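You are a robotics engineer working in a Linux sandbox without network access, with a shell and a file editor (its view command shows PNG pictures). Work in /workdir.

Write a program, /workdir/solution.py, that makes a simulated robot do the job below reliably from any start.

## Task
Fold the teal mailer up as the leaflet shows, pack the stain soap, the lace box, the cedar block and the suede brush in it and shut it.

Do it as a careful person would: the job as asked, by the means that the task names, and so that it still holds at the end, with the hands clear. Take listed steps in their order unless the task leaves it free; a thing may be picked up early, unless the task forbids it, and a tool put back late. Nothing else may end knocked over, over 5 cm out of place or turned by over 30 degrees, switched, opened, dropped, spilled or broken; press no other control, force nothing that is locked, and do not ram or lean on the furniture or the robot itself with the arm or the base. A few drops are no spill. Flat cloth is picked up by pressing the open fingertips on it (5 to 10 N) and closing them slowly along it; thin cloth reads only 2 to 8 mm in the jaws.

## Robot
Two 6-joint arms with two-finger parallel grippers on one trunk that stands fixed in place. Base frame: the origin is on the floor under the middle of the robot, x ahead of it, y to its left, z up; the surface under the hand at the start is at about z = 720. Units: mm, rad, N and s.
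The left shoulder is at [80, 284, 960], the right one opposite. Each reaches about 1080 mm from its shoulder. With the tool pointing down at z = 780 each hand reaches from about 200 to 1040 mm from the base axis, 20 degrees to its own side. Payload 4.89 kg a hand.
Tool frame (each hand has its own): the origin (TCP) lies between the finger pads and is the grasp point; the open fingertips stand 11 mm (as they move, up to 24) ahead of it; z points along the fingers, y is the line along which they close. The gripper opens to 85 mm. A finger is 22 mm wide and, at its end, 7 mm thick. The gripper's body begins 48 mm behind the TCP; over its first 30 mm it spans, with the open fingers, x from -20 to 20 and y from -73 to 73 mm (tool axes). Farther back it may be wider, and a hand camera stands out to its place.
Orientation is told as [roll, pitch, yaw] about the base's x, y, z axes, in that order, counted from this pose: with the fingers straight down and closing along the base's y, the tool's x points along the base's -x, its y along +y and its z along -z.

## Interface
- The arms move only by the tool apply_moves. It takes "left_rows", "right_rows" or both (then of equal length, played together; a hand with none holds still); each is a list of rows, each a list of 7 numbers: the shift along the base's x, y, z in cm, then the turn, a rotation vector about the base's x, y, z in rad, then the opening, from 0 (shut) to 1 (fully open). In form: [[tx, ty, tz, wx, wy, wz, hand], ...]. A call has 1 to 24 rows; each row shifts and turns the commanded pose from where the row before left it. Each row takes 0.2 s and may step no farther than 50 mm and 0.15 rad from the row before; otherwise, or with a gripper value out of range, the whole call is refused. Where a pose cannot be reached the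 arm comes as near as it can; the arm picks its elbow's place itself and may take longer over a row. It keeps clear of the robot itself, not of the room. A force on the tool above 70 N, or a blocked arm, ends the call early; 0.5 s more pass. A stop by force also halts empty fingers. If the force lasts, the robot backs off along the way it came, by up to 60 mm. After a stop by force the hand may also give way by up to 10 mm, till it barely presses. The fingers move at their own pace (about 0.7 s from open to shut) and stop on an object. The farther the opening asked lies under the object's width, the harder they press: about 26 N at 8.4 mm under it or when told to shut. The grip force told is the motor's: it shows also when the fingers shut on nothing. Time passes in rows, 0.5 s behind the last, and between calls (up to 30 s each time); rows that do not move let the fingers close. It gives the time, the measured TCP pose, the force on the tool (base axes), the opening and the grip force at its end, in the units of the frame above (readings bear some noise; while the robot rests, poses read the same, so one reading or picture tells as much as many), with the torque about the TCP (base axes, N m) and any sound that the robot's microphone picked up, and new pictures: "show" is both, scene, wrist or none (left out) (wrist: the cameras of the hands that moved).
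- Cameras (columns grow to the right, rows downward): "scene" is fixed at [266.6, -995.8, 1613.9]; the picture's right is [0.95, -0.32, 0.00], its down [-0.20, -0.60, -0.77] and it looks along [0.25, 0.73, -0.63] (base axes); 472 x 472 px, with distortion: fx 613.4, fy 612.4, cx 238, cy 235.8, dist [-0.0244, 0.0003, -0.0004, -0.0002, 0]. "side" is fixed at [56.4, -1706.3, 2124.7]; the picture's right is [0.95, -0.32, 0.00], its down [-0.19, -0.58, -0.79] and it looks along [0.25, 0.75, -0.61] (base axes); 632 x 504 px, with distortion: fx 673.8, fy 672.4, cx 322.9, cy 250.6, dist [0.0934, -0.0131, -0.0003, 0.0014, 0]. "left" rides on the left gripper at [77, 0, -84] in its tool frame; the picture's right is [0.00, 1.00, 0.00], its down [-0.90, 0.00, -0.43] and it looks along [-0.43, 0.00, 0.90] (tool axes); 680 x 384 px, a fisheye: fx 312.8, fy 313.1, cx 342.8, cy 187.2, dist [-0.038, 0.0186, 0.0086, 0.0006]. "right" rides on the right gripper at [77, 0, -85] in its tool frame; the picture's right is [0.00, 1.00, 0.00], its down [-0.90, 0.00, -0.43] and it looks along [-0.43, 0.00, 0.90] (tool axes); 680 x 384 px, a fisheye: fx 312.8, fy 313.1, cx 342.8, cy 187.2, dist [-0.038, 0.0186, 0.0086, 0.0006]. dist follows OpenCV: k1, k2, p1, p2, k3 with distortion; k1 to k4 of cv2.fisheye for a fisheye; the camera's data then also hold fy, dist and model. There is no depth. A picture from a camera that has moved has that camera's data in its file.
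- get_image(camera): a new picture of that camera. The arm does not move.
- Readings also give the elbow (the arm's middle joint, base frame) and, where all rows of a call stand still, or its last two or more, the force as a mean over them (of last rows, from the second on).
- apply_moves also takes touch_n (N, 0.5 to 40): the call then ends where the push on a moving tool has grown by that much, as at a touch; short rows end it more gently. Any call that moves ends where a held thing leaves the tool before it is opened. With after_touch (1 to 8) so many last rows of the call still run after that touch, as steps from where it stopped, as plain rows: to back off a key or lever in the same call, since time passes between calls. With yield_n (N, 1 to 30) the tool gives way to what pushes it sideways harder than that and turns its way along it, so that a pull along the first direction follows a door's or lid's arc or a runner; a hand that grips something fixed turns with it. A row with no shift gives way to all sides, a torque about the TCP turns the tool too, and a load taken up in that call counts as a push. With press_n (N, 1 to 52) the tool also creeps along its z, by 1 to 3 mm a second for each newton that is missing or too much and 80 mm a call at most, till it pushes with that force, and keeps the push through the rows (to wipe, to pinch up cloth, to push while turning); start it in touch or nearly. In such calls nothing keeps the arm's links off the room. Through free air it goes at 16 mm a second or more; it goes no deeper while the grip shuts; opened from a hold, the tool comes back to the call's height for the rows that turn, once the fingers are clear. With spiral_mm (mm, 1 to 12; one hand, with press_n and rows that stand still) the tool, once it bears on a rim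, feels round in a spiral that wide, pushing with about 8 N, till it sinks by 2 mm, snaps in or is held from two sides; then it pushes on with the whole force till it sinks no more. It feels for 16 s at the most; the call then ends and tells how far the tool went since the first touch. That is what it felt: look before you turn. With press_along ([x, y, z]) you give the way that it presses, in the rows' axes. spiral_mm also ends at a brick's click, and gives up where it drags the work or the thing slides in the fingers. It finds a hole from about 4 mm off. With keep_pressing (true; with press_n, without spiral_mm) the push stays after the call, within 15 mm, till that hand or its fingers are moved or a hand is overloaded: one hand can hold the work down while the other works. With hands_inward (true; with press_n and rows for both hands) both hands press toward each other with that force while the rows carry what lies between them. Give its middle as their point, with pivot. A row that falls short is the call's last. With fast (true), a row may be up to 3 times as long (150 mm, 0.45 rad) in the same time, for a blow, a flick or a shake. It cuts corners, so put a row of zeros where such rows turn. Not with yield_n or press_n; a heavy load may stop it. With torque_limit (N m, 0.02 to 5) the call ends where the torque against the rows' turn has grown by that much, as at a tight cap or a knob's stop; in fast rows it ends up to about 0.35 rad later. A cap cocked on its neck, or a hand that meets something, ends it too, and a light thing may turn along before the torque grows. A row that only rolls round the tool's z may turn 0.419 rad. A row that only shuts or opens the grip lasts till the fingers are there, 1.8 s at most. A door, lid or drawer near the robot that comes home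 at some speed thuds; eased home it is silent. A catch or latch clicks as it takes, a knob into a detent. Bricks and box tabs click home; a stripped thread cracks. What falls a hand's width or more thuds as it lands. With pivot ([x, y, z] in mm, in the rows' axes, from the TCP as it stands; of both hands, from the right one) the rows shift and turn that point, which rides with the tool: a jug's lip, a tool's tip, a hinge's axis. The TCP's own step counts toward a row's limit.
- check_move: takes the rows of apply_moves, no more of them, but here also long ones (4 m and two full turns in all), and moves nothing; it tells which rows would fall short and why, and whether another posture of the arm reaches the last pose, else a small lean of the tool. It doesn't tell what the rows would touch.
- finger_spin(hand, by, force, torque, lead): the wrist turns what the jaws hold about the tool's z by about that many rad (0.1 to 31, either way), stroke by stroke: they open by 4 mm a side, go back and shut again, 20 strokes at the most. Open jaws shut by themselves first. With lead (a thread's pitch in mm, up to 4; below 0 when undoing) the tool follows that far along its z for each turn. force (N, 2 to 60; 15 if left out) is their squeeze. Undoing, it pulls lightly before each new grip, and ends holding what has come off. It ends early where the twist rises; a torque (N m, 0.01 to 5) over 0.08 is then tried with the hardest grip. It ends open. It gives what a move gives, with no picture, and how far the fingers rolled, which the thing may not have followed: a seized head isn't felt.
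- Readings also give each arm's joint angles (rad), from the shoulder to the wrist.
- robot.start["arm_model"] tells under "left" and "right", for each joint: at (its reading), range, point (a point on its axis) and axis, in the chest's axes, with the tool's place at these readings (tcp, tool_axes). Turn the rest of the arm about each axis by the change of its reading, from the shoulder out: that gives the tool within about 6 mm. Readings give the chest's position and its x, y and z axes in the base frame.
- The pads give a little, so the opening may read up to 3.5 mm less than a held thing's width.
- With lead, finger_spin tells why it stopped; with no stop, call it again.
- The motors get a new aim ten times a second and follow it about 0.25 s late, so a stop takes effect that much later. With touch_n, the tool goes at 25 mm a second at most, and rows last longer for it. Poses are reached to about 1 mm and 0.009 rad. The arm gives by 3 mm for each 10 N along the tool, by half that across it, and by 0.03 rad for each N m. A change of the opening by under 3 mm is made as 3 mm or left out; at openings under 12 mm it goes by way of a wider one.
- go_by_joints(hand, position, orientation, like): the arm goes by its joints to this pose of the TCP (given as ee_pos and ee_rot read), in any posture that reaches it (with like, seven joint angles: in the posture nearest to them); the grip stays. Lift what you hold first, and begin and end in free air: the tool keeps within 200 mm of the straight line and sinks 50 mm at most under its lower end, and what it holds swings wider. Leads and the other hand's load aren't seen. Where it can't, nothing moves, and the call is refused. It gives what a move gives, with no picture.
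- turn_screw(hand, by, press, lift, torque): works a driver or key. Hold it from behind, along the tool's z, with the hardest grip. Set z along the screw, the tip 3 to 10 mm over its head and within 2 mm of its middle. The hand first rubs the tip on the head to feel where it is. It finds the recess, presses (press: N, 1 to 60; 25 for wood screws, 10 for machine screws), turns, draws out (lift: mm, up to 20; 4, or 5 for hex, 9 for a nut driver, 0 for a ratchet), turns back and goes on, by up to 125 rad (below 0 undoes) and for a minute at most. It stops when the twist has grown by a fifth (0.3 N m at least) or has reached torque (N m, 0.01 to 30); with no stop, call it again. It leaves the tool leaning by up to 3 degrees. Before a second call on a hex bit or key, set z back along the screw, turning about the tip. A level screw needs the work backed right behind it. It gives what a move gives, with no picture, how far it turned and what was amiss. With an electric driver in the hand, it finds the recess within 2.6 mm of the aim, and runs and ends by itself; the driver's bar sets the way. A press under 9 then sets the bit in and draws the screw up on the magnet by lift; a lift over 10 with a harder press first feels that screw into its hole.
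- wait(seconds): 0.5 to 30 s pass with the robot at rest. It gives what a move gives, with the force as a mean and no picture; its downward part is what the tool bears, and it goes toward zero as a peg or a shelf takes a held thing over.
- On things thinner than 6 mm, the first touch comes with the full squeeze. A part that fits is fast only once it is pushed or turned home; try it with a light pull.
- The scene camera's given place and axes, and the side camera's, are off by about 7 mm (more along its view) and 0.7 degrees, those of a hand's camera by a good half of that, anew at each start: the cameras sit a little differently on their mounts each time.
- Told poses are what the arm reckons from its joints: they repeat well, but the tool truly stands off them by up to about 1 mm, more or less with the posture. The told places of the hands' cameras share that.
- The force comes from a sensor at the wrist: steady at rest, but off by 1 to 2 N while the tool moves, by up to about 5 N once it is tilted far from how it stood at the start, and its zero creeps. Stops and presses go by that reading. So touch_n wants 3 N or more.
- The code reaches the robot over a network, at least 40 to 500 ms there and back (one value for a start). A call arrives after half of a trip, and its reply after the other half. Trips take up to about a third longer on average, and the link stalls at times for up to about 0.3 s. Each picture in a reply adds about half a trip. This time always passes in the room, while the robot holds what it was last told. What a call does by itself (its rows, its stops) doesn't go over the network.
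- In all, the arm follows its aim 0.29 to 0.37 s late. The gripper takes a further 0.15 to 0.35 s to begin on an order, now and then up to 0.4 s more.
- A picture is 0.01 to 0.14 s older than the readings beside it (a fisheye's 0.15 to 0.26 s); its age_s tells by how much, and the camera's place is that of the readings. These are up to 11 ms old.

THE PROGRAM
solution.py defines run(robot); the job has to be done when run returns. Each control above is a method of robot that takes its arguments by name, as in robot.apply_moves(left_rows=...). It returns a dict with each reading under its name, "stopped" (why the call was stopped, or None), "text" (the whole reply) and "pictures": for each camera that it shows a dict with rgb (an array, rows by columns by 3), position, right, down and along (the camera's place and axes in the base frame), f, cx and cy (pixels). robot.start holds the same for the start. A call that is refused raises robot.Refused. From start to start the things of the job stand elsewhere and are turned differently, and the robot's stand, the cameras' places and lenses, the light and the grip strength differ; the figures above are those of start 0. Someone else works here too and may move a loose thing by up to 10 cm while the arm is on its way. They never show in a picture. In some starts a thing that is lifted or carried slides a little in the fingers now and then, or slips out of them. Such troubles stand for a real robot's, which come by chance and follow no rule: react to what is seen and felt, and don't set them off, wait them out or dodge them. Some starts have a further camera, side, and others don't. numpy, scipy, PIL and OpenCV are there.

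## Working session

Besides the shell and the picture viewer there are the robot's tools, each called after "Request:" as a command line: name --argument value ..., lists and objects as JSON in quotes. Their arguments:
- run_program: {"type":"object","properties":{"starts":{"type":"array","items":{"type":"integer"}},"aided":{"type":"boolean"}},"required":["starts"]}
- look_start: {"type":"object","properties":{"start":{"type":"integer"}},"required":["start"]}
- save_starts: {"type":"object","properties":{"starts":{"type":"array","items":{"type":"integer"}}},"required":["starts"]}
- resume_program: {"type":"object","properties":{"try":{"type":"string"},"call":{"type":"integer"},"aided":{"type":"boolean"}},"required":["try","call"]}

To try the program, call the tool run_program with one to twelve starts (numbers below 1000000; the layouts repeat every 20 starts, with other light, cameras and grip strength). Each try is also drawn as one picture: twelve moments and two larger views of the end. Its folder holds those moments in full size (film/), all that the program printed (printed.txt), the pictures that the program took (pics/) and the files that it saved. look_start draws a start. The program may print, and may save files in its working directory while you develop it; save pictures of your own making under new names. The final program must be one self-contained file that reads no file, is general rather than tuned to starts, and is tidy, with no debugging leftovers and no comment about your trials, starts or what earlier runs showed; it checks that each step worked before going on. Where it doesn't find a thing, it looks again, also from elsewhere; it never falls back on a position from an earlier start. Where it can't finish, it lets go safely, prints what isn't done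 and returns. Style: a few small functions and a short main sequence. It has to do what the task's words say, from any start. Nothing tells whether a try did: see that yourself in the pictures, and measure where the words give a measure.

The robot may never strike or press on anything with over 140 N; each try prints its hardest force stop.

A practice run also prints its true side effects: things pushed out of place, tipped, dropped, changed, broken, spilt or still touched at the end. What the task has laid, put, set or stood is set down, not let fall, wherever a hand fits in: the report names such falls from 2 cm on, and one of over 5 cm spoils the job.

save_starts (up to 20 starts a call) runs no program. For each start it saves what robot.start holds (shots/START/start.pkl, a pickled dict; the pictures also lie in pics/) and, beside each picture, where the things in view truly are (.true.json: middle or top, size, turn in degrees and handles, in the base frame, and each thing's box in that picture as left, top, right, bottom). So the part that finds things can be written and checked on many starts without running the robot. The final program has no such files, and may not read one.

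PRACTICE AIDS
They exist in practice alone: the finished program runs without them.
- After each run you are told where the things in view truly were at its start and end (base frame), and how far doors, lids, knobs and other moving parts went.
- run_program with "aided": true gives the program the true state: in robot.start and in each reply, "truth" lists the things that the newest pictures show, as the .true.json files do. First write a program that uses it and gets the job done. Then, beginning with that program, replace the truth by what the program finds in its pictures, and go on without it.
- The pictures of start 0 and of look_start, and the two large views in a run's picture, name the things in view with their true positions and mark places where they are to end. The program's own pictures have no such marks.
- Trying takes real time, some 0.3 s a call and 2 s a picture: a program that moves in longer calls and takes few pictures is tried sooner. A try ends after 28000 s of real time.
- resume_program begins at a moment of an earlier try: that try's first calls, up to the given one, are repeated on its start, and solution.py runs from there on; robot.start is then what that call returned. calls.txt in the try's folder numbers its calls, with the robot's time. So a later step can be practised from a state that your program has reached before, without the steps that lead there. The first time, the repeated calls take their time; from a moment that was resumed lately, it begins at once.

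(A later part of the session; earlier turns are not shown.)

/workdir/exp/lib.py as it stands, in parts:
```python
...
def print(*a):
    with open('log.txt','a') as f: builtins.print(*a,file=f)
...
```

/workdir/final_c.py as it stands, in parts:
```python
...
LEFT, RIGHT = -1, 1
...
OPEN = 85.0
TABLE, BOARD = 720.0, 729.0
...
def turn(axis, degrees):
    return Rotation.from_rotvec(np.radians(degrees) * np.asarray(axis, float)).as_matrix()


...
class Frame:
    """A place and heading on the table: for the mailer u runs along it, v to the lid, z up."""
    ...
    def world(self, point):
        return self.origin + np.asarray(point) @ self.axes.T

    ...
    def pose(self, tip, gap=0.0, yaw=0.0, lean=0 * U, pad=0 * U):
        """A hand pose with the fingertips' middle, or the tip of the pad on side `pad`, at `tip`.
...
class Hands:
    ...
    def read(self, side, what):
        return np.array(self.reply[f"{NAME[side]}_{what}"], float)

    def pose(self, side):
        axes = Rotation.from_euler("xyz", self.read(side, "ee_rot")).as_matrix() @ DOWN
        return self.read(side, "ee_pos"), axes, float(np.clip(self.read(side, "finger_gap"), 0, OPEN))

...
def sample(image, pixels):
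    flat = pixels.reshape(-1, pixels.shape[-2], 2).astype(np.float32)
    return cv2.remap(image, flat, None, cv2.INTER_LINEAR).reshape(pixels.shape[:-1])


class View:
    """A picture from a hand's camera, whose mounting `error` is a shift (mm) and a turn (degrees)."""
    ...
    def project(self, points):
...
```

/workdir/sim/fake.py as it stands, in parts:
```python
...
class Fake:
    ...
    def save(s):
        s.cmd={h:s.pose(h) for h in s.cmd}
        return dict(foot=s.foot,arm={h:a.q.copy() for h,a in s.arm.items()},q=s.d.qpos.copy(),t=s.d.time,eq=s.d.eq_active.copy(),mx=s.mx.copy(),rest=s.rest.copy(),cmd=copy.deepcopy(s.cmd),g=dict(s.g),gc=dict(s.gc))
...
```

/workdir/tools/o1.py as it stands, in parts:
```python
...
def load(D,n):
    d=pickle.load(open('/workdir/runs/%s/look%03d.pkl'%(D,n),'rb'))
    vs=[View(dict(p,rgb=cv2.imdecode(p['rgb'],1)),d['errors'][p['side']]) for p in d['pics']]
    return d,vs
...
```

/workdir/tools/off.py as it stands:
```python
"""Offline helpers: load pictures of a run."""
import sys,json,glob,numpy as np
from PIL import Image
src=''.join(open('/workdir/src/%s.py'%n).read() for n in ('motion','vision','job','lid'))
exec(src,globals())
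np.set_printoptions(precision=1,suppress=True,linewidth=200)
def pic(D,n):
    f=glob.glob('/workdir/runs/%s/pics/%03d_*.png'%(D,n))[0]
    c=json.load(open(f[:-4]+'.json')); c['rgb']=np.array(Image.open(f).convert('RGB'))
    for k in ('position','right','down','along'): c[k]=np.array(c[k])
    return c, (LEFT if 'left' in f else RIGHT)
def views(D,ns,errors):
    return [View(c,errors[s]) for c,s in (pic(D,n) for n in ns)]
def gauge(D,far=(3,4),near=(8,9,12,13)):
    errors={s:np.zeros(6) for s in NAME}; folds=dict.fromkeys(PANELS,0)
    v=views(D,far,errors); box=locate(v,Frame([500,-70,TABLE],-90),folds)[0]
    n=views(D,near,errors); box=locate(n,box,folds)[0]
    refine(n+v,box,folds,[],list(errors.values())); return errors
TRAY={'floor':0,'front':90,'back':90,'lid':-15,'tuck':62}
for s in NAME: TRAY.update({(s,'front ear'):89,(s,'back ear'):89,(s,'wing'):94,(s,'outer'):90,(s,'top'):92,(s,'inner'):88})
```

View /tmp/b2.png

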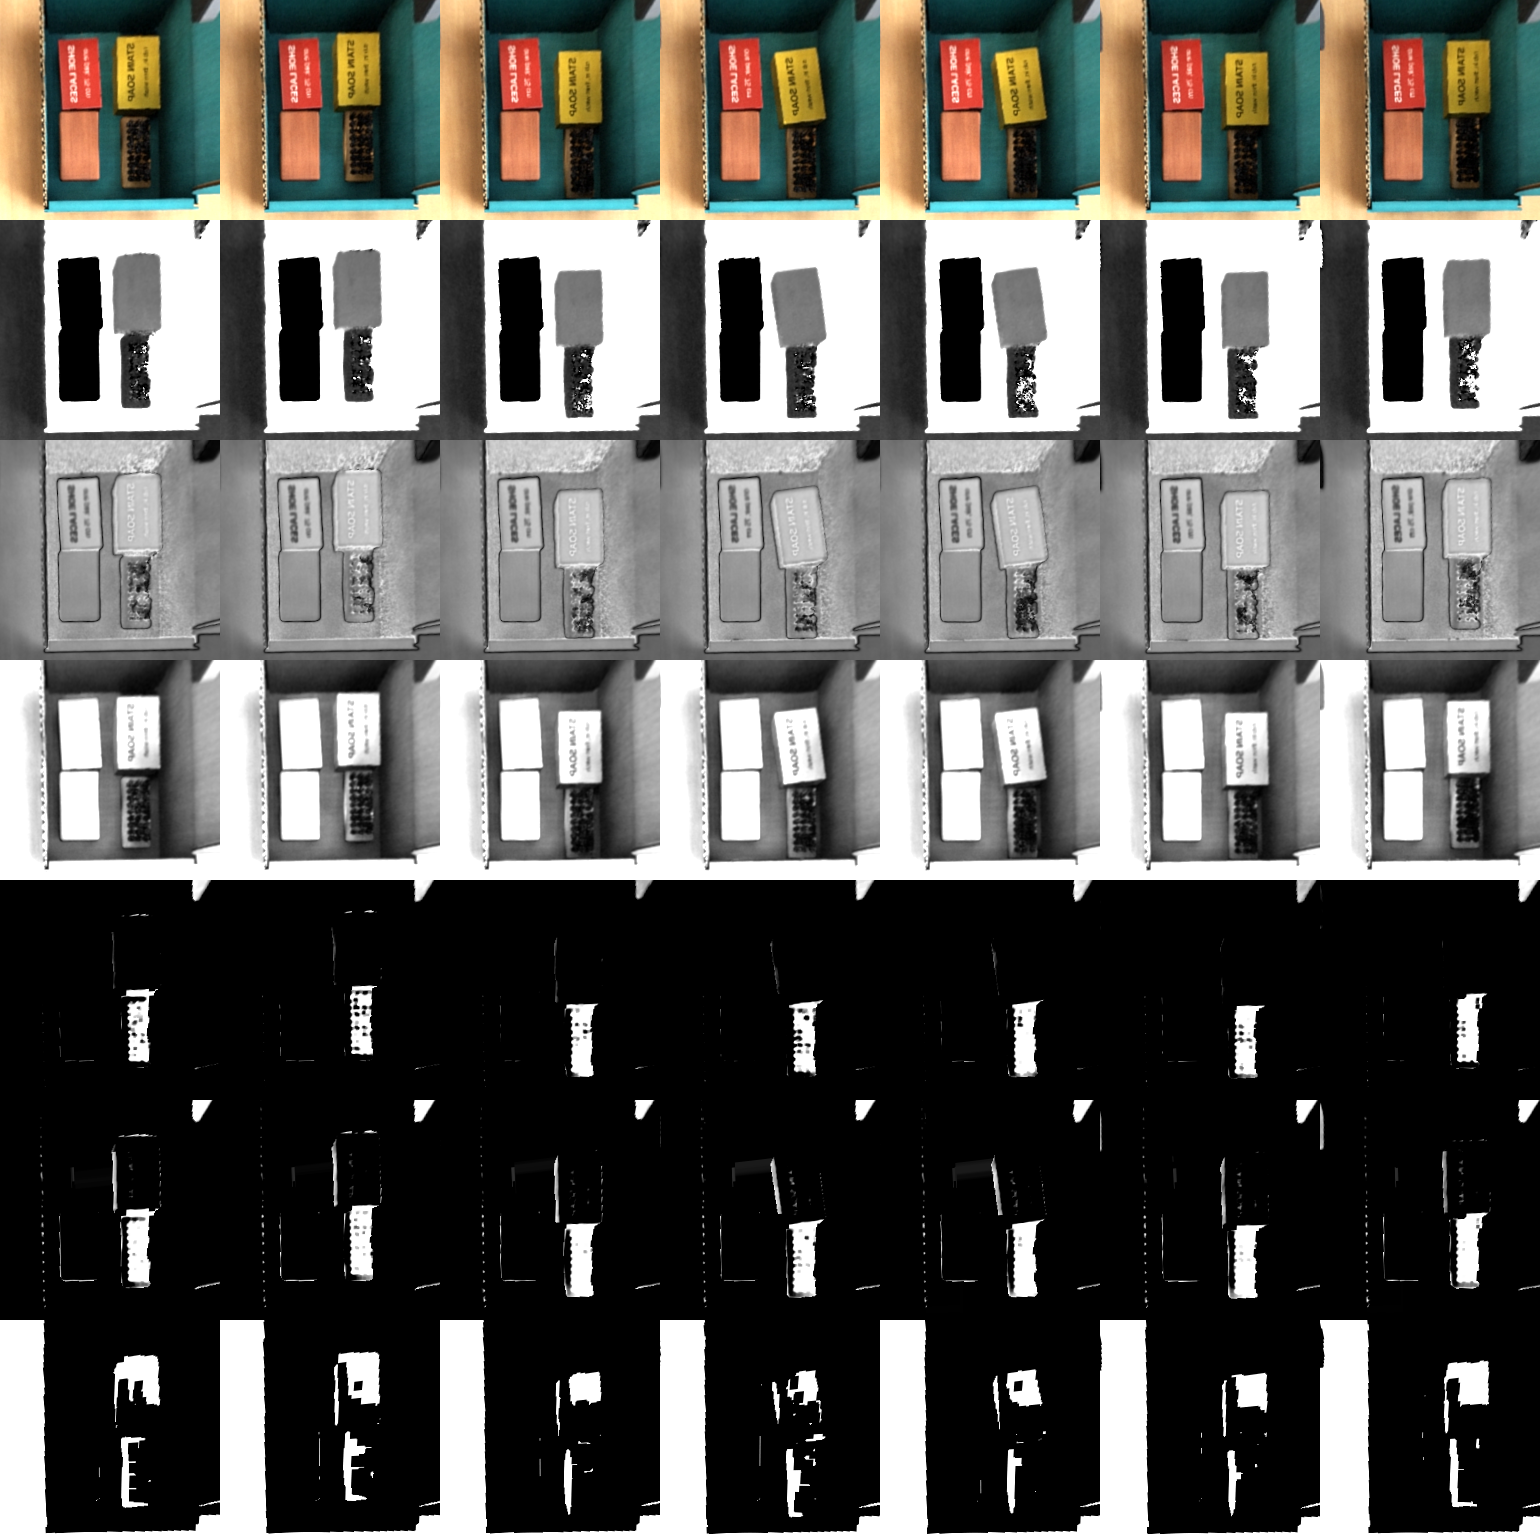

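```bash
cd /workdir && cat > tools/inbox.py <<'E'
"""Collects the pictures taken from the pose above the open mailer."""
exec(open('/workdir/tools/off.py').read())
import pickle,os
ref=Frame([0,0,TABLE],0).pose([-10,-40,140],OPEN,-90,-10*V)
CA=np.array([[0,1,0],[-0.9023,0,-0.431],[-0.431,0,0.9023]])
items=[]
for D in sorted(os.listdir('runs')):
    if int(D[:3])<44 or not os.path.isdir('runs/%s/pics'%D): continue
    got=[]
    for f in sorted(glob.glob('runs/%s/pics/*_left.json'%D)):
        if f.endswith('.true.json'): continue
        c=json.load(open(f)); A=np.array([c['right'],c['down'],c['along']])
        R=A.T@CA; tcp=np.array(c['position'])-R@[77,0,-84]
        M=R@ref[1].T
        if M[2,2]<0.9994 or abs(tcp[2]-ref[0][2])>5: continue
        yaw=np.degrees(np.arctan2(M[1,0],M[0,0])); o=tcp-turn(Z,yaw)@(ref[0]*[1,1,0]); o[2]=TABLE
        got.append((int(os.path.basename(f)[:3]),o,yaw))
    if got:
        try: err=gauge(D)
        except Exception as e:
            ns=sorted(int(os.path.basename(f)[:3]) for f in glob.glob('runs/%s/pics/*.png'%D)); ns=[n for n in ns if n>0]
            try: err=gauge(D,ns[:2],ns[2:6])
            except Exception as e: print(D,'no gauge',e); continue
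        items+=[(D,n,o,yaw,err[LEFT]) for n,o,yaw in got]
        print(D,[g[0] for g in got],err[LEFT],flush=True)
pickle.dump(items,open('/tmp/inbox.pkl','wb'))
E
timeout 570 python3 tools/inbox.py 2>&1 | tail -5 | cut -c1-200
```

```text
071_start422 [385, 416, 446, 496, 500, 504, 508, 512] [ 2.1  3.6  9.6 -0.   0.1  0. ]
071_start424 [375, 405, 435, 465, 469, 473, 477, 481] [-1.6  0.1  2.2  0.4  0.1  0. ]
071_start427 [369, 400, 430, 457, 460, 493, 497, 501, 505, 509] [ 0.8  2.8  5.7  0.1  0.2 -0.1]
071_start429 [356, 387, 417, 447, 451, 455, 459, 463, 485] [-0.2  3.5  4.1  0.3 -0.1  0. ]
071_start432 [372, 402, 432, 458, 461, 494, 516, 520, 524, 528, 532] [-4.2 -0.1 -5.9  0.2 -0.4 -0. ]
```

```bash
cd /workdir; ls -la /tmp/inbox.pkl 2>&1; pgrep -af inbox.py; cmp solution.py final_c.py && echo same
```

```text
ls: cannot access '/tmp/inbox.pkl': No such file or directory
same
```

```bash
cd /workdir && mkdir -p /tmp/inbox && python3 - <<'E'
s=open('tools/inbox.py').read()
s=s.replace("for D in sorted(os.listdir('runs')):\n","for D in sorted(os.listdir('runs'),reverse=True)[int(sys.argv[1])::2]:\n    if os.path.exists('/tmp/inbox/%s.pkl'%D): continue\n")
s=s.replace("        items+=[(D,n,o,yaw,err[LEFT]) for n,o,yaw in got]\n","        pickle.dump([(D,n,o,yaw,err[LEFT]) for n,o,yaw in got],open('/tmp/inbox/%s.pkl'%D,'wb'))\n")
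s=s.replace("pickle.dump(items,open('/tmp/inbox.pkl','wb'))\n","")
open('tools/inbox.py','w').write(s)
E
export OMP_NUM_THREADS=1 OPENBLAS_NUM_THREADS=1
(timeout 550 python3 tools/inbox.py 0 >/tmp/ib0.txt 2>&1 &  timeout 550 python3 tools/inbox.py 1 >/tmp/ib1.txt 2>&1; wait); ls /tmp/inbox | wc -l; tail -n 2 /tmp/ib0.txt /tmp/ib1.txt | cut -c1-200
```

```text
112
==> /tmp/ib0.txt <==
044_start7 [389, 418, 447, 476] [-1.5  2.4 -1.   0.4 -0.2  0. ]
044_start2 [375, 405, 434, 448, 451, 466, 469, 484, 487, 502, 505, 519, 522, 537, 540] [-0.2  1.  -9.4  0.  -0.   0.3]

==> /tmp/ib1.txt <==
044_start6 [350, 379, 408, 438] [-3.   4.2  5.2  0.2  0.1 -0. ]
044_start16 [373, 402, 431, 455, 458, 491] [ 2.3 -0.  11.1  0.2  0.1  0. ]
```

```bash
cd /workdir && cat > /tmp/b3.py <<'E'
exec(open('/workdir/tools/off.py').read())
import pickle
tiles=[]
for f in sorted(glob.glob('/tmp/inbox/*.pkl')):
    D,n,o,yaw,err=pickle.load(open(f,'rb'))[-1]
    b=Frame(o,yaw); v=View(pic(D,n)[0],err)
    def pts(u,vv,du,dv,z=22):
        return v.project(b.world(np.array([u,vv,z])+np.arange(-du,du+1)[:,None,None]*U+np.arange(-dv,dv+1)[:,None]*V))
    def st(p):
        return [np.percentile(sample(np.float32(x),p),(10,50,90)) for x in (v.hue,v.saturation,v.value)]
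    s=st(pts(38,29,24,12)); c=st(pts(-38,-26,24,12))
    p=pts(-40,31,42,20); h,sa,va=[sample(np.float32(x),p) for x in (v.hue,v.saturation,v.value)]
    m=(h>15)&(h<60)&(va>0.14)&(sa>0.2); m[-8:]=False
    w=[np.percentile(x[m],(10,50,90)) if m.sum()>10 else np.zeros(3) for x in (h,sa,va)]
    print('%-13s soap h %s s %.2f %.2f v %.2f | cedar h %.0f s %.2f| wood n %4d h %s s %.2f %.2f %.2f v %.2f'%(D,s[0].round(0),s[1][0],s[1][1],s[2][1],c[0][1],c[1][1],m.sum(),w[0].round(0),*w[1],w[2][1]))
    P=v.project(b.world(20*Z+np.arange(-100,100)[:,None,None]*-U+np.arange(-70,70)[:,None]*V))
    t=np.uint8(np.clip(np.dstack([sample(np.float32(v.camera['rgb'][...,k]),P) for k in range(3)])*1.3,0,255)).copy()
    cv2.putText(t,D.replace('start',''),(2,12),0,.42,(255,255,255),1); tiles.append(t)
while len(tiles)%14: tiles.append(0*tiles[0])
Image.fromarray(np.vstack([np.hstack(tiles[i:i+14]) for i in range(0,len(tiles),14)])).save('/tmp/b3.png')
E
python3 /tmp/b3.py
```

```text
044_start16   soap h [3. 4. 6.] s 0.40 0.73 v 0.41 | cedar h 32 s 0.37| wood n 2831 h [47. 49. 50.] s 0.68 0.74 0.78 v 0.42
044_start2    soap h [  3. 186. 197.] s 0.55 0.79 v 0.07 | cedar h 28 s 0.59| wood n  913 h [46. 47. 49.] s 0.69 0.74 0.79 v 0.39
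044_start6    soap h [ 4.  5. 10.] s 0.41 0.70 v 0.39 | cedar h 33 s 0.38| wood n 2814 h [46. 47. 48.] s 0.69 0.75 0.78 v 0.41
044_start7    soap h [2. 3. 5.] s 0.38 0.69 v 0.34 | cedar h 33 s 0.34| wood n 2793 h [48. 49. 50.] s 0.68 0.72 0.75 v 0.38
045_start10   soap h [4. 5. 7.] s 0.44 0.77 v 0.38 | cedar h 30 s 0.40| wood n 2881 h [45. 46. 47.] s 0.68 0.74 0.77 v 0.39
045_start11   soap h [2. 4. 6.] s 0.41 0.72 v 0.29 | cedar h 34 s 0.32| wood n 2857 h [48. 49. 50.] s 0.68 0.73 0.75 v 0.32
045_start2    soap h [3. 5. 7.] s 0.44 0.72 v 0.40 | cedar h 30 s 0.34| wood n 2827 h [46. 47. 48.] s 0.67 0.73 0.76 v 0.41
045_start9    soap h [4. 5. 8.] s 0.45 0.80 v 0.35 | cedar h 30 s 0.45| wood n 2753 h [47. 48. 49.] s 0.70 0.75 0.78 v 0.33
047_start12   soap h [3. 4. 7.] s 0.47 0.80 v 0.33 | cedar h 31 s 0.39| wood n 2589 h [45. 46. 48.] s 0.70 0.75 0.78 v 0.36
047_start13   soap h [ 4.  5. 10.] s 0.47 0.73 v 0.41 | cedar h 31 s 0.30| wood n 2871 h [44. 45. 46.] s 0.71 0.75 0.79 v 0.43
047_start17   soap h [3. 4. 5.] s 0.39 0.72 v 0.45 | cedar h 31 s 0.40| wood n 2732 h [48. 49. 49.] s 0.66 0.73 0.77 v 0.43
047_start3    soap h [3. 4. 7.] s 0.46 0.78 v 0.36 | cedar h 32 s 0.31| wood n 2828 h [46. 47. 48.] s 0.68 0.74 0.77 v 0.38
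047_start5    soap h [3. 4. 7.] s 0.43 0.74 v 0.35 | cedar h 32 s 0.39| wood n 2950 h [46. 47. 48.] s 0.68 0.74 0.79 v 0.35
047_start8    soap h [3. 4. 6.] s 0.40 0.76 v 0.35 | cedar h 31 s 0.34| wood n 2881 h [47. 48. 48.] s 0.69 0.75 0.78 v 0.36
048_start0    soap h [45. 46. 47.] s 0.72 0.74 v 0.49 | cedar h 18 s 0.55| wood n  793 h [30. 32. 39.] s 0.38 0.48 0.54 v 0.21
048_start1    soap h [44. 46. 47.] s 0.73 0.75 v 0.41 | cedar h 18 s 0.59| wood n  575 h [30. 32. 36.] s 0.39 0.48 0.55 v 0.20
048_start14   soap h [44. 45. 46.] s 0.72 0.74 v 0.62 | cedar h 17 s 0.56| wood n  713 h [28. 30. 41.] s 0.36 0.46 0.52 v 0.23
048_start15   soap h [47. 48. 49.] s 0.71 0.73 v 0.35 | cedar h 19 s 0.57| wood n  620 h [29. 31. 34.] s 0.43 0.49 0.54 v 0.23
048_start19   soap h [44. 45. 46.] s 0.72 0.74 v 0.49 | cedar h 18 s 0.57| wood n  818 h [29. 30. 36.] s 0.40 0.47 0.53 v 0.24
048_start4    soap h [49. 50. 50.] s 0.69 0.71 v 0.46 | cedar h 18 s 0.55| wood n  671 h [33. 34. 38.] s 0.35 0.41 0.47 v 0.23
049_start1    soap h [44. 46. 47.] s 0.73 0.75 v 0.36 | cedar h 18 s 0.59| wood n  522 h [30. 32. 36.] s 0.45 0.49 0.54 v 0.20
049_start23   soap h [43. 45. 47.] s 0.75 0.78 v 0.37 | cedar h 18 s 0.59| wood n  495 h [28. 31. 36.] s 0.44 0.51 0.56 v 0.21
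049_start29   soap h [48. 49. 49.] s 0.69 0.71 v 0.44 | cedar h 17 s 0.57| wood n  615 h [31. 33. 36.] s 0.41 0.44 0.50 v 0.24
049_start31   soap h [45. 46. 47.] s 0.73 0.75 v 0.42 | cedar h 18 s 0.58| wood n  623 h [30. 32. 35.] s 0.42 0.48 0.55 v 0.21
049_start38   soap h [43. 45. 47.] s 0.74 0.76 v 0.38 | cedar h 17 s 0.58| wood n  473 h [29. 30. 36.] s 0.43 0.49 0.56 v 0.22
049_start42   soap h [46. 47. 48.] s 0.70 0.73 v 0.35 | cedar h 18 s 0.58| wood n  271 h [30. 32. 34.] s 0.48 0.53 0.57 v 0.16
052_start38   soap h [43. 45. 46.] s 0.74 0.77 v 0.39 | cedar h 17 s 0.59| wood n  438 h [29. 30. 34.] s 0.45 0.51 0.56 v 0.22
052_start47   soap h [49. 50. 51.] s 0.68 0.70 v 0.51 | cedar h 17 s 0.54| wood n  695 h [31. 34. 39.] s 0.32 0.40 0.46 v 0.22
052_start56   soap h [49. 50. 51.] s 0.70 0.72 v 0.46 | cedar h 18 s 0.57| wood n  592 h [33. 36. 41.] s 0.37 0.43 0.50 v 0.21
052_start66   soap h [48. 49. 51.] s 0.70 0.73 v 0.44 | cedar h 19 s 0.56| wood n  645 h [33. 35. 38.] s 0.36 0.45 0.54 v 0.22
052_start70   soap h [ 33.  35. 186.] s 0.33 0.36 v 0.74 | cedar h 4 s 0.72| wood n 1759 h [47. 48. 48.] s 0.74 0.77 0.82 v 0.31
052_start73   soap h [47. 48. 48.] s 0.70 0.72 v 0.51 | cedar h 18 s 0.55| wood n  635 h [33. 35. 40.] s 0.38 0.43 0.51 v 0.22
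054_start70   soap h [178. 180. 181.] s 0.58 0.62 v 0.22 | cedar h 18 s 0.58| wood n  646 h [30. 32. 37.] s 0.39 0.47 0.52 v 0.24
055_start82   soap h [43. 44. 46.] s 0.73 0.76 v 0.46 | cedar h 19 s 0.56| wood n  605 h [29. 31. 38.] s 0.42 0.50 0.57 v 0.25
055_start85   soap h [45. 46. 47.] s 0.72 0.74 v 0.45 | cedar h 17 s 0.56| wood n  548 h [31. 32. 36.] s 0.39 0.45 0.50 v 0.21
055_start87   soap h [49. 49. 50.] s 0.66 0.69 v 0.52 | cedar h 17 s 0.55| wood n  579 h [32. 33. 36.] s 0.37 0.42 0.49 v 0.24
055_start93   soap h [44. 45. 46.] s 0.72 0.74 v 0.53 | cedar h 17 s 0.56| wood n  783 h [30. 32. 36.] s 0.38 0.46 0.52 v 0.25
055_start96   soap h [45. 45. 46.] s 0.73 0.76 v 0.51 | cedar h 18 s 0.57| wood n  730 h [30. 32. 36.] s 0.42 0.49 0.57 v 0.22
056_start100  soap h [46. 48. 50.] s 0.71 0.74 v 0.44 | cedar h 18 s 0.56| wood n  545 h [30. 33. 37.] s 0.39 0.44 0.50 v 0.22
056_start101  soap h [49. 50. 51.] s 0.69 0.71 v 0.42 | cedar h 17 s 0.56| wood n  590 h [32. 34. 39.] s 0.35 0.40 0.45 v 0.21
056_start103  soap h [46. 47. 48.] s 0.70 0.73 v 0.42 | cedar h 18 s 0.58| wood n  708 h [30. 32. 36.] s 0.41 0.47 0.52 v 0.22
056_start104  soap h [45. 46. 47.] s 0.73 0.75 v 0.47 | cedar h 17 s 0.56| wood n  748 h [29. 32. 35.] s 0.42 0.47 0.54 v 0.24
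056_start106  soap h [44. 46. 47.] s 0.72 0.75 v 0.41 | cedar h 17 s 0.60| wood n  768 h [29. 32. 36.] s 0.42 0.48 0.54 v 0.22
056_start108  soap h [46. 47. 48.] s 0.71 0.74 v 0.46 | cedar h 17 s 0.57| wood n  530 h [29. 33. 38.] s 0.39 0.45 0.52 v 0.23
056_start109  soap h [45. 46. 47.] s 0.71 0.73 v 0.48 | cedar h 17 s 0.57| wood n  732 h [30. 32. 36.] s 0.36 0.45 0.49 v 0.22
056_start110  soap h [44. 45. 47.] s 0.73 0.75 v 0.41 | cedar h 17 s 0.57| wood n  505 h [29. 31. 35.] s 0.40 0.46 0.51 v 0.21
056_start111  soap h [43. 44. 46.] s 0.74 0.77 v 0.39 | cedar h 17 s 0.58| wood n  591 h [29. 31. 36.] s 0.39 0.46 0.52 v 0.22
056_start112  soap h [47. 48. 48.] s 0.71 0.73 v 0.43 | cedar h 17 s 0.59| wood n  569 h [30. 32. 36.] s 0.35 0.45 0.50 v 0.22
056_start114  soap h [47. 48. 49.] s 0.68 0.72 v 0.45 | cedar h 17 s 0.57| wood n  635 h [31. 33. 36.] s 0.39 0.45 0.49 v 0.23
056_start115  soap h [42. 43. 44.] s 0.74 0.77 v 0.48 | cedar h 18 s 0.57| wood n  783 h [27. 29. 34.] s 0.41 0.49 0.57 v 0.22
057_start202  soap h [45. 47. 49.] s 0.72 0.76 v 0.33 | cedar h 18 s 0.57| wood n  543 h [30. 31. 34.] s 0.47 0.51 0.56 v 0.22
057_start205  soap h [47. 48. 48.] s 0.73 0.75 v 0.40 | cedar h 186 s 0.67| wood n  457 h [29. 31. 33.] s 0.38 0.47 0.55 v 0.21
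057_start207  soap h [46. 46. 47.] s 0.73 0.75 v 0.45 | cedar h 17 s 0.57| wood n  603 h [30. 32. 36.] s 0.39 0.45 0.52 v 0.23
057_start213  soap h [45. 46. 47.] s 0.74 0.76 v 0.51 | cedar h 18 s 0.57| wood n  680 h [31. 33. 38.] s 0.42 0.48 0.53 v 0.23
057_start216  soap h [44. 45. 45.] s 0.74 0.76 v 0.49 | cedar h 17 s 0.56| wood n  634 h [28. 32. 35.] s 0.39 0.46 0.52 v 0.21
057_start217  soap h [46. 47. 47.] s 0.71 0.74 v 0.49 | cedar h 17 s 0.58| wood n  561 h [30. 32. 36.] s 0.44 0.48 0.53 v 0.24
057_start218  soap h [46. 47. 48.] s 0.72 0.73 v 0.46 | cedar h 16 s 0.57| wood n  538 h [29. 31. 35.] s 0.39 0.45 0.48 v 0.26
057_start219  soap h [46. 47. 47.] s 0.70 0.73 v 0.54 | cedar h 17 s 0.55| wood n  740 h [30. 32. 34.] s 0.38 0.44 0.49 v 0.26
057_start220  soap h [47. 48. 49.] s 0.71 0.73 v 0.46 | cedar h 18 s 0.56| wood n  748 h [31. 33. 38.] s 0.39 0.45 0.49 v 0.24
057_start223  soap h [47. 48. 48.] s 0.70 0.72 v 0.45 | cedar h 17 s 0.56| wood n  499 h [31. 32. 34.] s 0.39 0.43 0.48 v 0.24
057_start226  soap h [49. 50. 51.] s 0.71 0.73 v 0.53 | cedar h 19 s 0.52| wood n  867 h [34. 36. 42.] s 0.36 0.43 0.51 v 0.23
057_start229  soap h [45. 46. 47.] s 0.72 0.75 v 0.43 | cedar h 18 s 0.59| wood n  533 h [30. 32. 40.] s 0.35 0.48 0.52 v 0.20
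058_start205  soap h [47. 48. 48.] s 0.73 0.75 v 0.40 | cedar h 17 s 0.58| wood n    0 h [0. 0. 0.] s 0.00 0.00 0.00 v 0.00
059_start120  soap h [183. 188. 193.] s 0.71 0.81 v 0.07 | cedar h 5 s 0.63| wood n  482 h [46. 47. 49.] s 0.66 0.74 0.77 v 0.41
059_start121  soap h [43. 44. 45.] s 0.73 0.76 v 0.46 | cedar h 18 s 0.62| wood n    0 h [0. 0. 0.] s 0.00 0.00 0.00 v 0.00
059_start123  soap h [ 49. 180. 190.] s 0.57 0.77 v 0.04 | cedar h 2 s 0.66| wood n 1824 h [47. 48. 48.] s 0.65 0.67 0.69 v 0.39
059_start124  soap h [ 47. 181. 188.] s 0.59 0.76 v 0.08 | cedar h 182 s 0.57| wood n 1641 h [47. 48. 49.] s 0.67 0.71 0.74 v 0.47
059_start126  soap h [49. 50. 50.] s 0.61 0.62 v 0.49 | cedar h 18 s 0.55| wood n  366 h [35. 37. 40.] s 0.34 0.45 0.55 v 0.24
059_start128  soap h [44. 45. 46.] s 0.73 0.75 v 0.45 | cedar h 17 s 0.56| wood n 1935 h [31. 31. 33.] s 0.47 0.50 0.52 v 0.38
059_start129  soap h [44. 45. 46.] s 0.66 0.67 v 0.55 | cedar h 24 s 0.40| wood n    3 h [0. 0. 0.] s 0.00 0.00 0.00 v 0.00
059_start131  soap h [44. 45. 46.] s 0.68 0.70 v 0.45 | cedar h 185 s 0.63| wood n  460 h [27. 31. 34.] s 0.35 0.42 0.51 v 0.21
060_start120  soap h [44. 45. 46.] s 0.73 0.75 v 0.55 | cedar h 18 s 0.55| wood n  235 h [31. 35. 46.] s 0.43 0.49 0.69 v 0.18
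060_start121  soap h [43. 44. 45.] s 0.74 0.76 v 0.47 | cedar h 18 s 0.60| wood n  564 h [29. 31. 36.] s 0.36 0.48 0.56 v 0.21
060_start123  soap h [ 87. 181. 185.] s 0.60 0.75 v 0.07 | cedar h 3 s 0.67| wood n 1431 h [47. 47. 48.] s 0.65 0.72 0.77 v 0.41
060_start124  soap h [ 46. 178. 185.] s 0.56 0.74 v 0.09 | cedar h 3 s 0.60| wood n 1565 h [45. 46. 47.] s 0.62 0.64 0.66 v 0.51
060_start126  soap h [48. 49. 50.] s 0.70 0.72 v 0.44 | cedar h 180 s 0.63| wood n  742 h [34. 36. 38.] s 0.39 0.44 0.50 v 0.27
060_start129  soap h [45. 47. 49.] s 0.70 0.73 v 0.43 | cedar h 17 s 0.58| wood n  514 h [31. 32. 36.] s 0.41 0.46 0.51 v 0.24
061_start121  soap h [ 49. 184. 190.] s 0.63 0.78 v 0.07 | cedar h 4 s 0.69| wood n 1666 h [47. 48. 50.] s 0.70 0.73 0.77 v 0.34
061_start123  soap h [44. 45. 46.] s 0.68 0.68 v 0.47 | cedar h 18 s 0.57| wood n 1697 h [32. 33. 36.] s 0.47 0.53 0.55 v 0.27
061_start124  soap h [45. 46. 46.] s 0.63 0.64 v 0.57 | cedar h 182 s 0.59| wood n 1045 h [29. 32. 36.] s 0.35 0.42 0.50 v 0.32
061_start132  soap h [45. 45. 46.] s 0.68 0.69 v 0.51 | cedar h 17 s 0.59| wood n 1614 h [32. 33. 34.] s 0.47 0.50 0.53 v 0.30
061_start135  soap h [ 48. 176. 187.] s 0.61 0.76 v 0.11 | cedar h 3 s 0.68| wood n 1349 h [47. 48. 49.] s 0.69 0.72 0.74 v 0.38
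061_start137  soap h [ 44. 180. 190.] s 0.71 0.78 v 0.07 | cedar h 3 s 0.64| wood n 1547 h [46. 47. 48.] s 0.68 0.73 0.76 v 0.45
061_start138  soap h [ 51. 186. 189.] s 0.60 0.81 v 0.08 | cedar h 3 s 0.60| wood n 1701 h [49. 49. 50.] s 0.65 0.67 0.68 v 0.42
061_start139  soap h [44. 45. 46.] s 0.66 0.68 v 0.43 | cedar h 18 s 0.58| wood n 1957 h [30. 31. 33.] s 0.46 0.52 0.55 v 0.30
062_start137  soap h [43. 44. 45.] s 0.72 0.75 v 0.56 | cedar h 18 s 0.56| wood n 2127 h [31. 32. 35.] s 0.45 0.49 0.50 v 0.40
063_start121  soap h [43. 45. 46.] s 0.74 0.76 v 0.46 | cedar h 18 s 0.60| wood n 2220 h [31. 32. 34.] s 0.48 0.52 0.54 v 0.33
064_start138  soap h [48. 48. 48.] s 0.63 0.64 v 0.55 | cedar h 16 s 0.57| wood n 2283 h [34. 35. 38.] s 0.39 0.43 0.45 v 0.36
065_start137  soap h [44. 45. 45.] s 0.71 0.74 v 0.57 | cedar h 18 s 0.57| wood n 2180 h [32. 32. 35.] s 0.44 0.49 0.51 v 0.40
066_start303  soap h [43. 44. 45.] s 0.74 0.76 v 0.46 | cedar h 18 s 0.57| wood n  684 h [28. 31. 35.] s 0.41 0.49 0.56 v 0.25
066_start305  soap h [45. 46. 47.] s 0.72 0.75 v 0.41 | cedar h 18 s 0.58| wood n  460 h [30. 33. 36.] s 0.39 0.46 0.51 v 0.21
066_start306  soap h [50. 53. 54.] s 0.69 0.72 v 0.57 | cedar h 21 s 0.51| wood n  983 h [35. 39. 44.] s 0.33 0.41 0.52 v 0.27
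066_start308  soap h [44. 45. 46.] s 0.73 0.76 v 0.48 | cedar h 17 s 0.56| wood n  605 h [30. 32. 37.] s 0.42 0.49 0.54 v 0.23
066_start310  soap h [44. 45. 47.] s 0.72 0.75 v 0.44 | cedar h 17 s 0.58| wood n  658 h [29. 31. 35.] s 0.39 0.44 0.49 v 0.25
066_start311  soap h [42. 44. 46.] s 0.75 0.77 v 0.42 | cedar h 18 s 0.58| wood n  647 h [29. 31. 35.] s 0.43 0.49 0.54 v 0.23
066_start313  soap h [46. 47. 48.] s 0.72 0.73 v 0.47 | cedar h 18 s 0.57| wood n  607 h [31. 33. 36.] s 0.41 0.44 0.49 v 0.22
066_start314  soap h [47. 48. 48.] s 0.69 0.71 v 0.49 | cedar h 18 s 0.58| wood n  657 h [30. 32. 37.] s 0.35 0.44 0.49 v 0.21
066_start316  soap h [47. 48. 48.] s 0.71 0.73 v 0.50 | cedar h 18 s 0.56| wood n  686 h [31. 33. 38.] s 0.40 0.46 0.52 v 0.21
066_start317  soap h [46. 47. 48.] s 0.70 0.73 v 0.49 | cedar h 17 s 0.57| wood n  692 h [30. 32. 36.] s 0.41 0.46 0.51 v 0.25
066_start319  soap h [45. 46. 47.] s 0.72 0.74 v 0.53 | cedar h 17 s 0.57| wood n  581 h [29. 31. 35.] s 0.40 0.47 0.52 v 0.22
071_start420  soap h [47. 49. 51.] s 0.70 0.73 v 0.37 | cedar h 18 s 0.56| wood n  563 h [30. 33. 38.] s 0.39 0.45 0.51 v 0.22
071_start421  soap h [42. 44. 45.] s 0.74 0.76 v 0.47 | cedar h 18 s 0.58| wood n  638 h [29. 31. 37.] s 0.40 0.47 0.54 v 0.23
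071_start422  soap h [42. 44. 45.] s 0.73 0.76 v 0.51 | cedar h 20 s 0.56| wood n  870 h [28. 30. 36.] s 0.41 0.51 0.57 v 0.24
071_start424  soap h [46. 47. 48.] s 0.71 0.74 v 0.43 | cedar h 18 s 0.57| wood n  711 h [31. 33. 36.] s 0.40 0.47 0.52 v 0.24
071_start427  soap h [45. 47. 48.] s 0.73 0.76 v 0.37 | cedar h 18 s 0.57| wood n  513 h [30. 34. 38.] s 0.39 0.46 0.53 v 0.19
071_start429  soap h [47. 48. 49.] s 0.71 0.73 v 0.40 | cedar h 18 s 0.58| wood n  492 h [31. 33. 37.] s 0.41 0.47 0.49 v 0.22
071_start432  soap h [46. 46. 47.] s 0.73 0.74 v 0.42 | cedar h 18 s 0.58| wood n  473 h [29. 32. 37.] s 0.41 0.47 0.50 v 0.20
071_start435  soap h [45. 46. 47.] s 0.72 0.76 v 0.48 | cedar h 18 s 0.56| wood n  665 h [30. 31. 36.] s 0.41 0.47 0.54 v 0.25
071_start438  soap h [43. 45. 47.] s 0.74 0.77 v 0.40 | cedar h 18 s 0.60| wood n  583 h [29. 32. 37.] s 0.42 0.48 0.54 v 0.20
071_start445  soap h [43. 44. 46.] s 0.74 0.77 v 0.42 | cedar h 18 s 0.58| wood n  644 h [30. 32. 36.] s 0.41 0.49 0.53 v 0.22
071_start451  soap h [43. 44. 45.] s 0.76 0.78 v 0.45 | cedar h 18 s 0.59| wood n  604 h [29. 30. 33.] s 0.45 0.53 0.60 v 0.22
071_start457  soap h [43. 44. 45.] s 0.73 0.75 v 0.55 | cedar h 17 s 0.58| wood n  628 h [28. 30. 35.] s 0.41 0.49 0.53 v 0.23
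```

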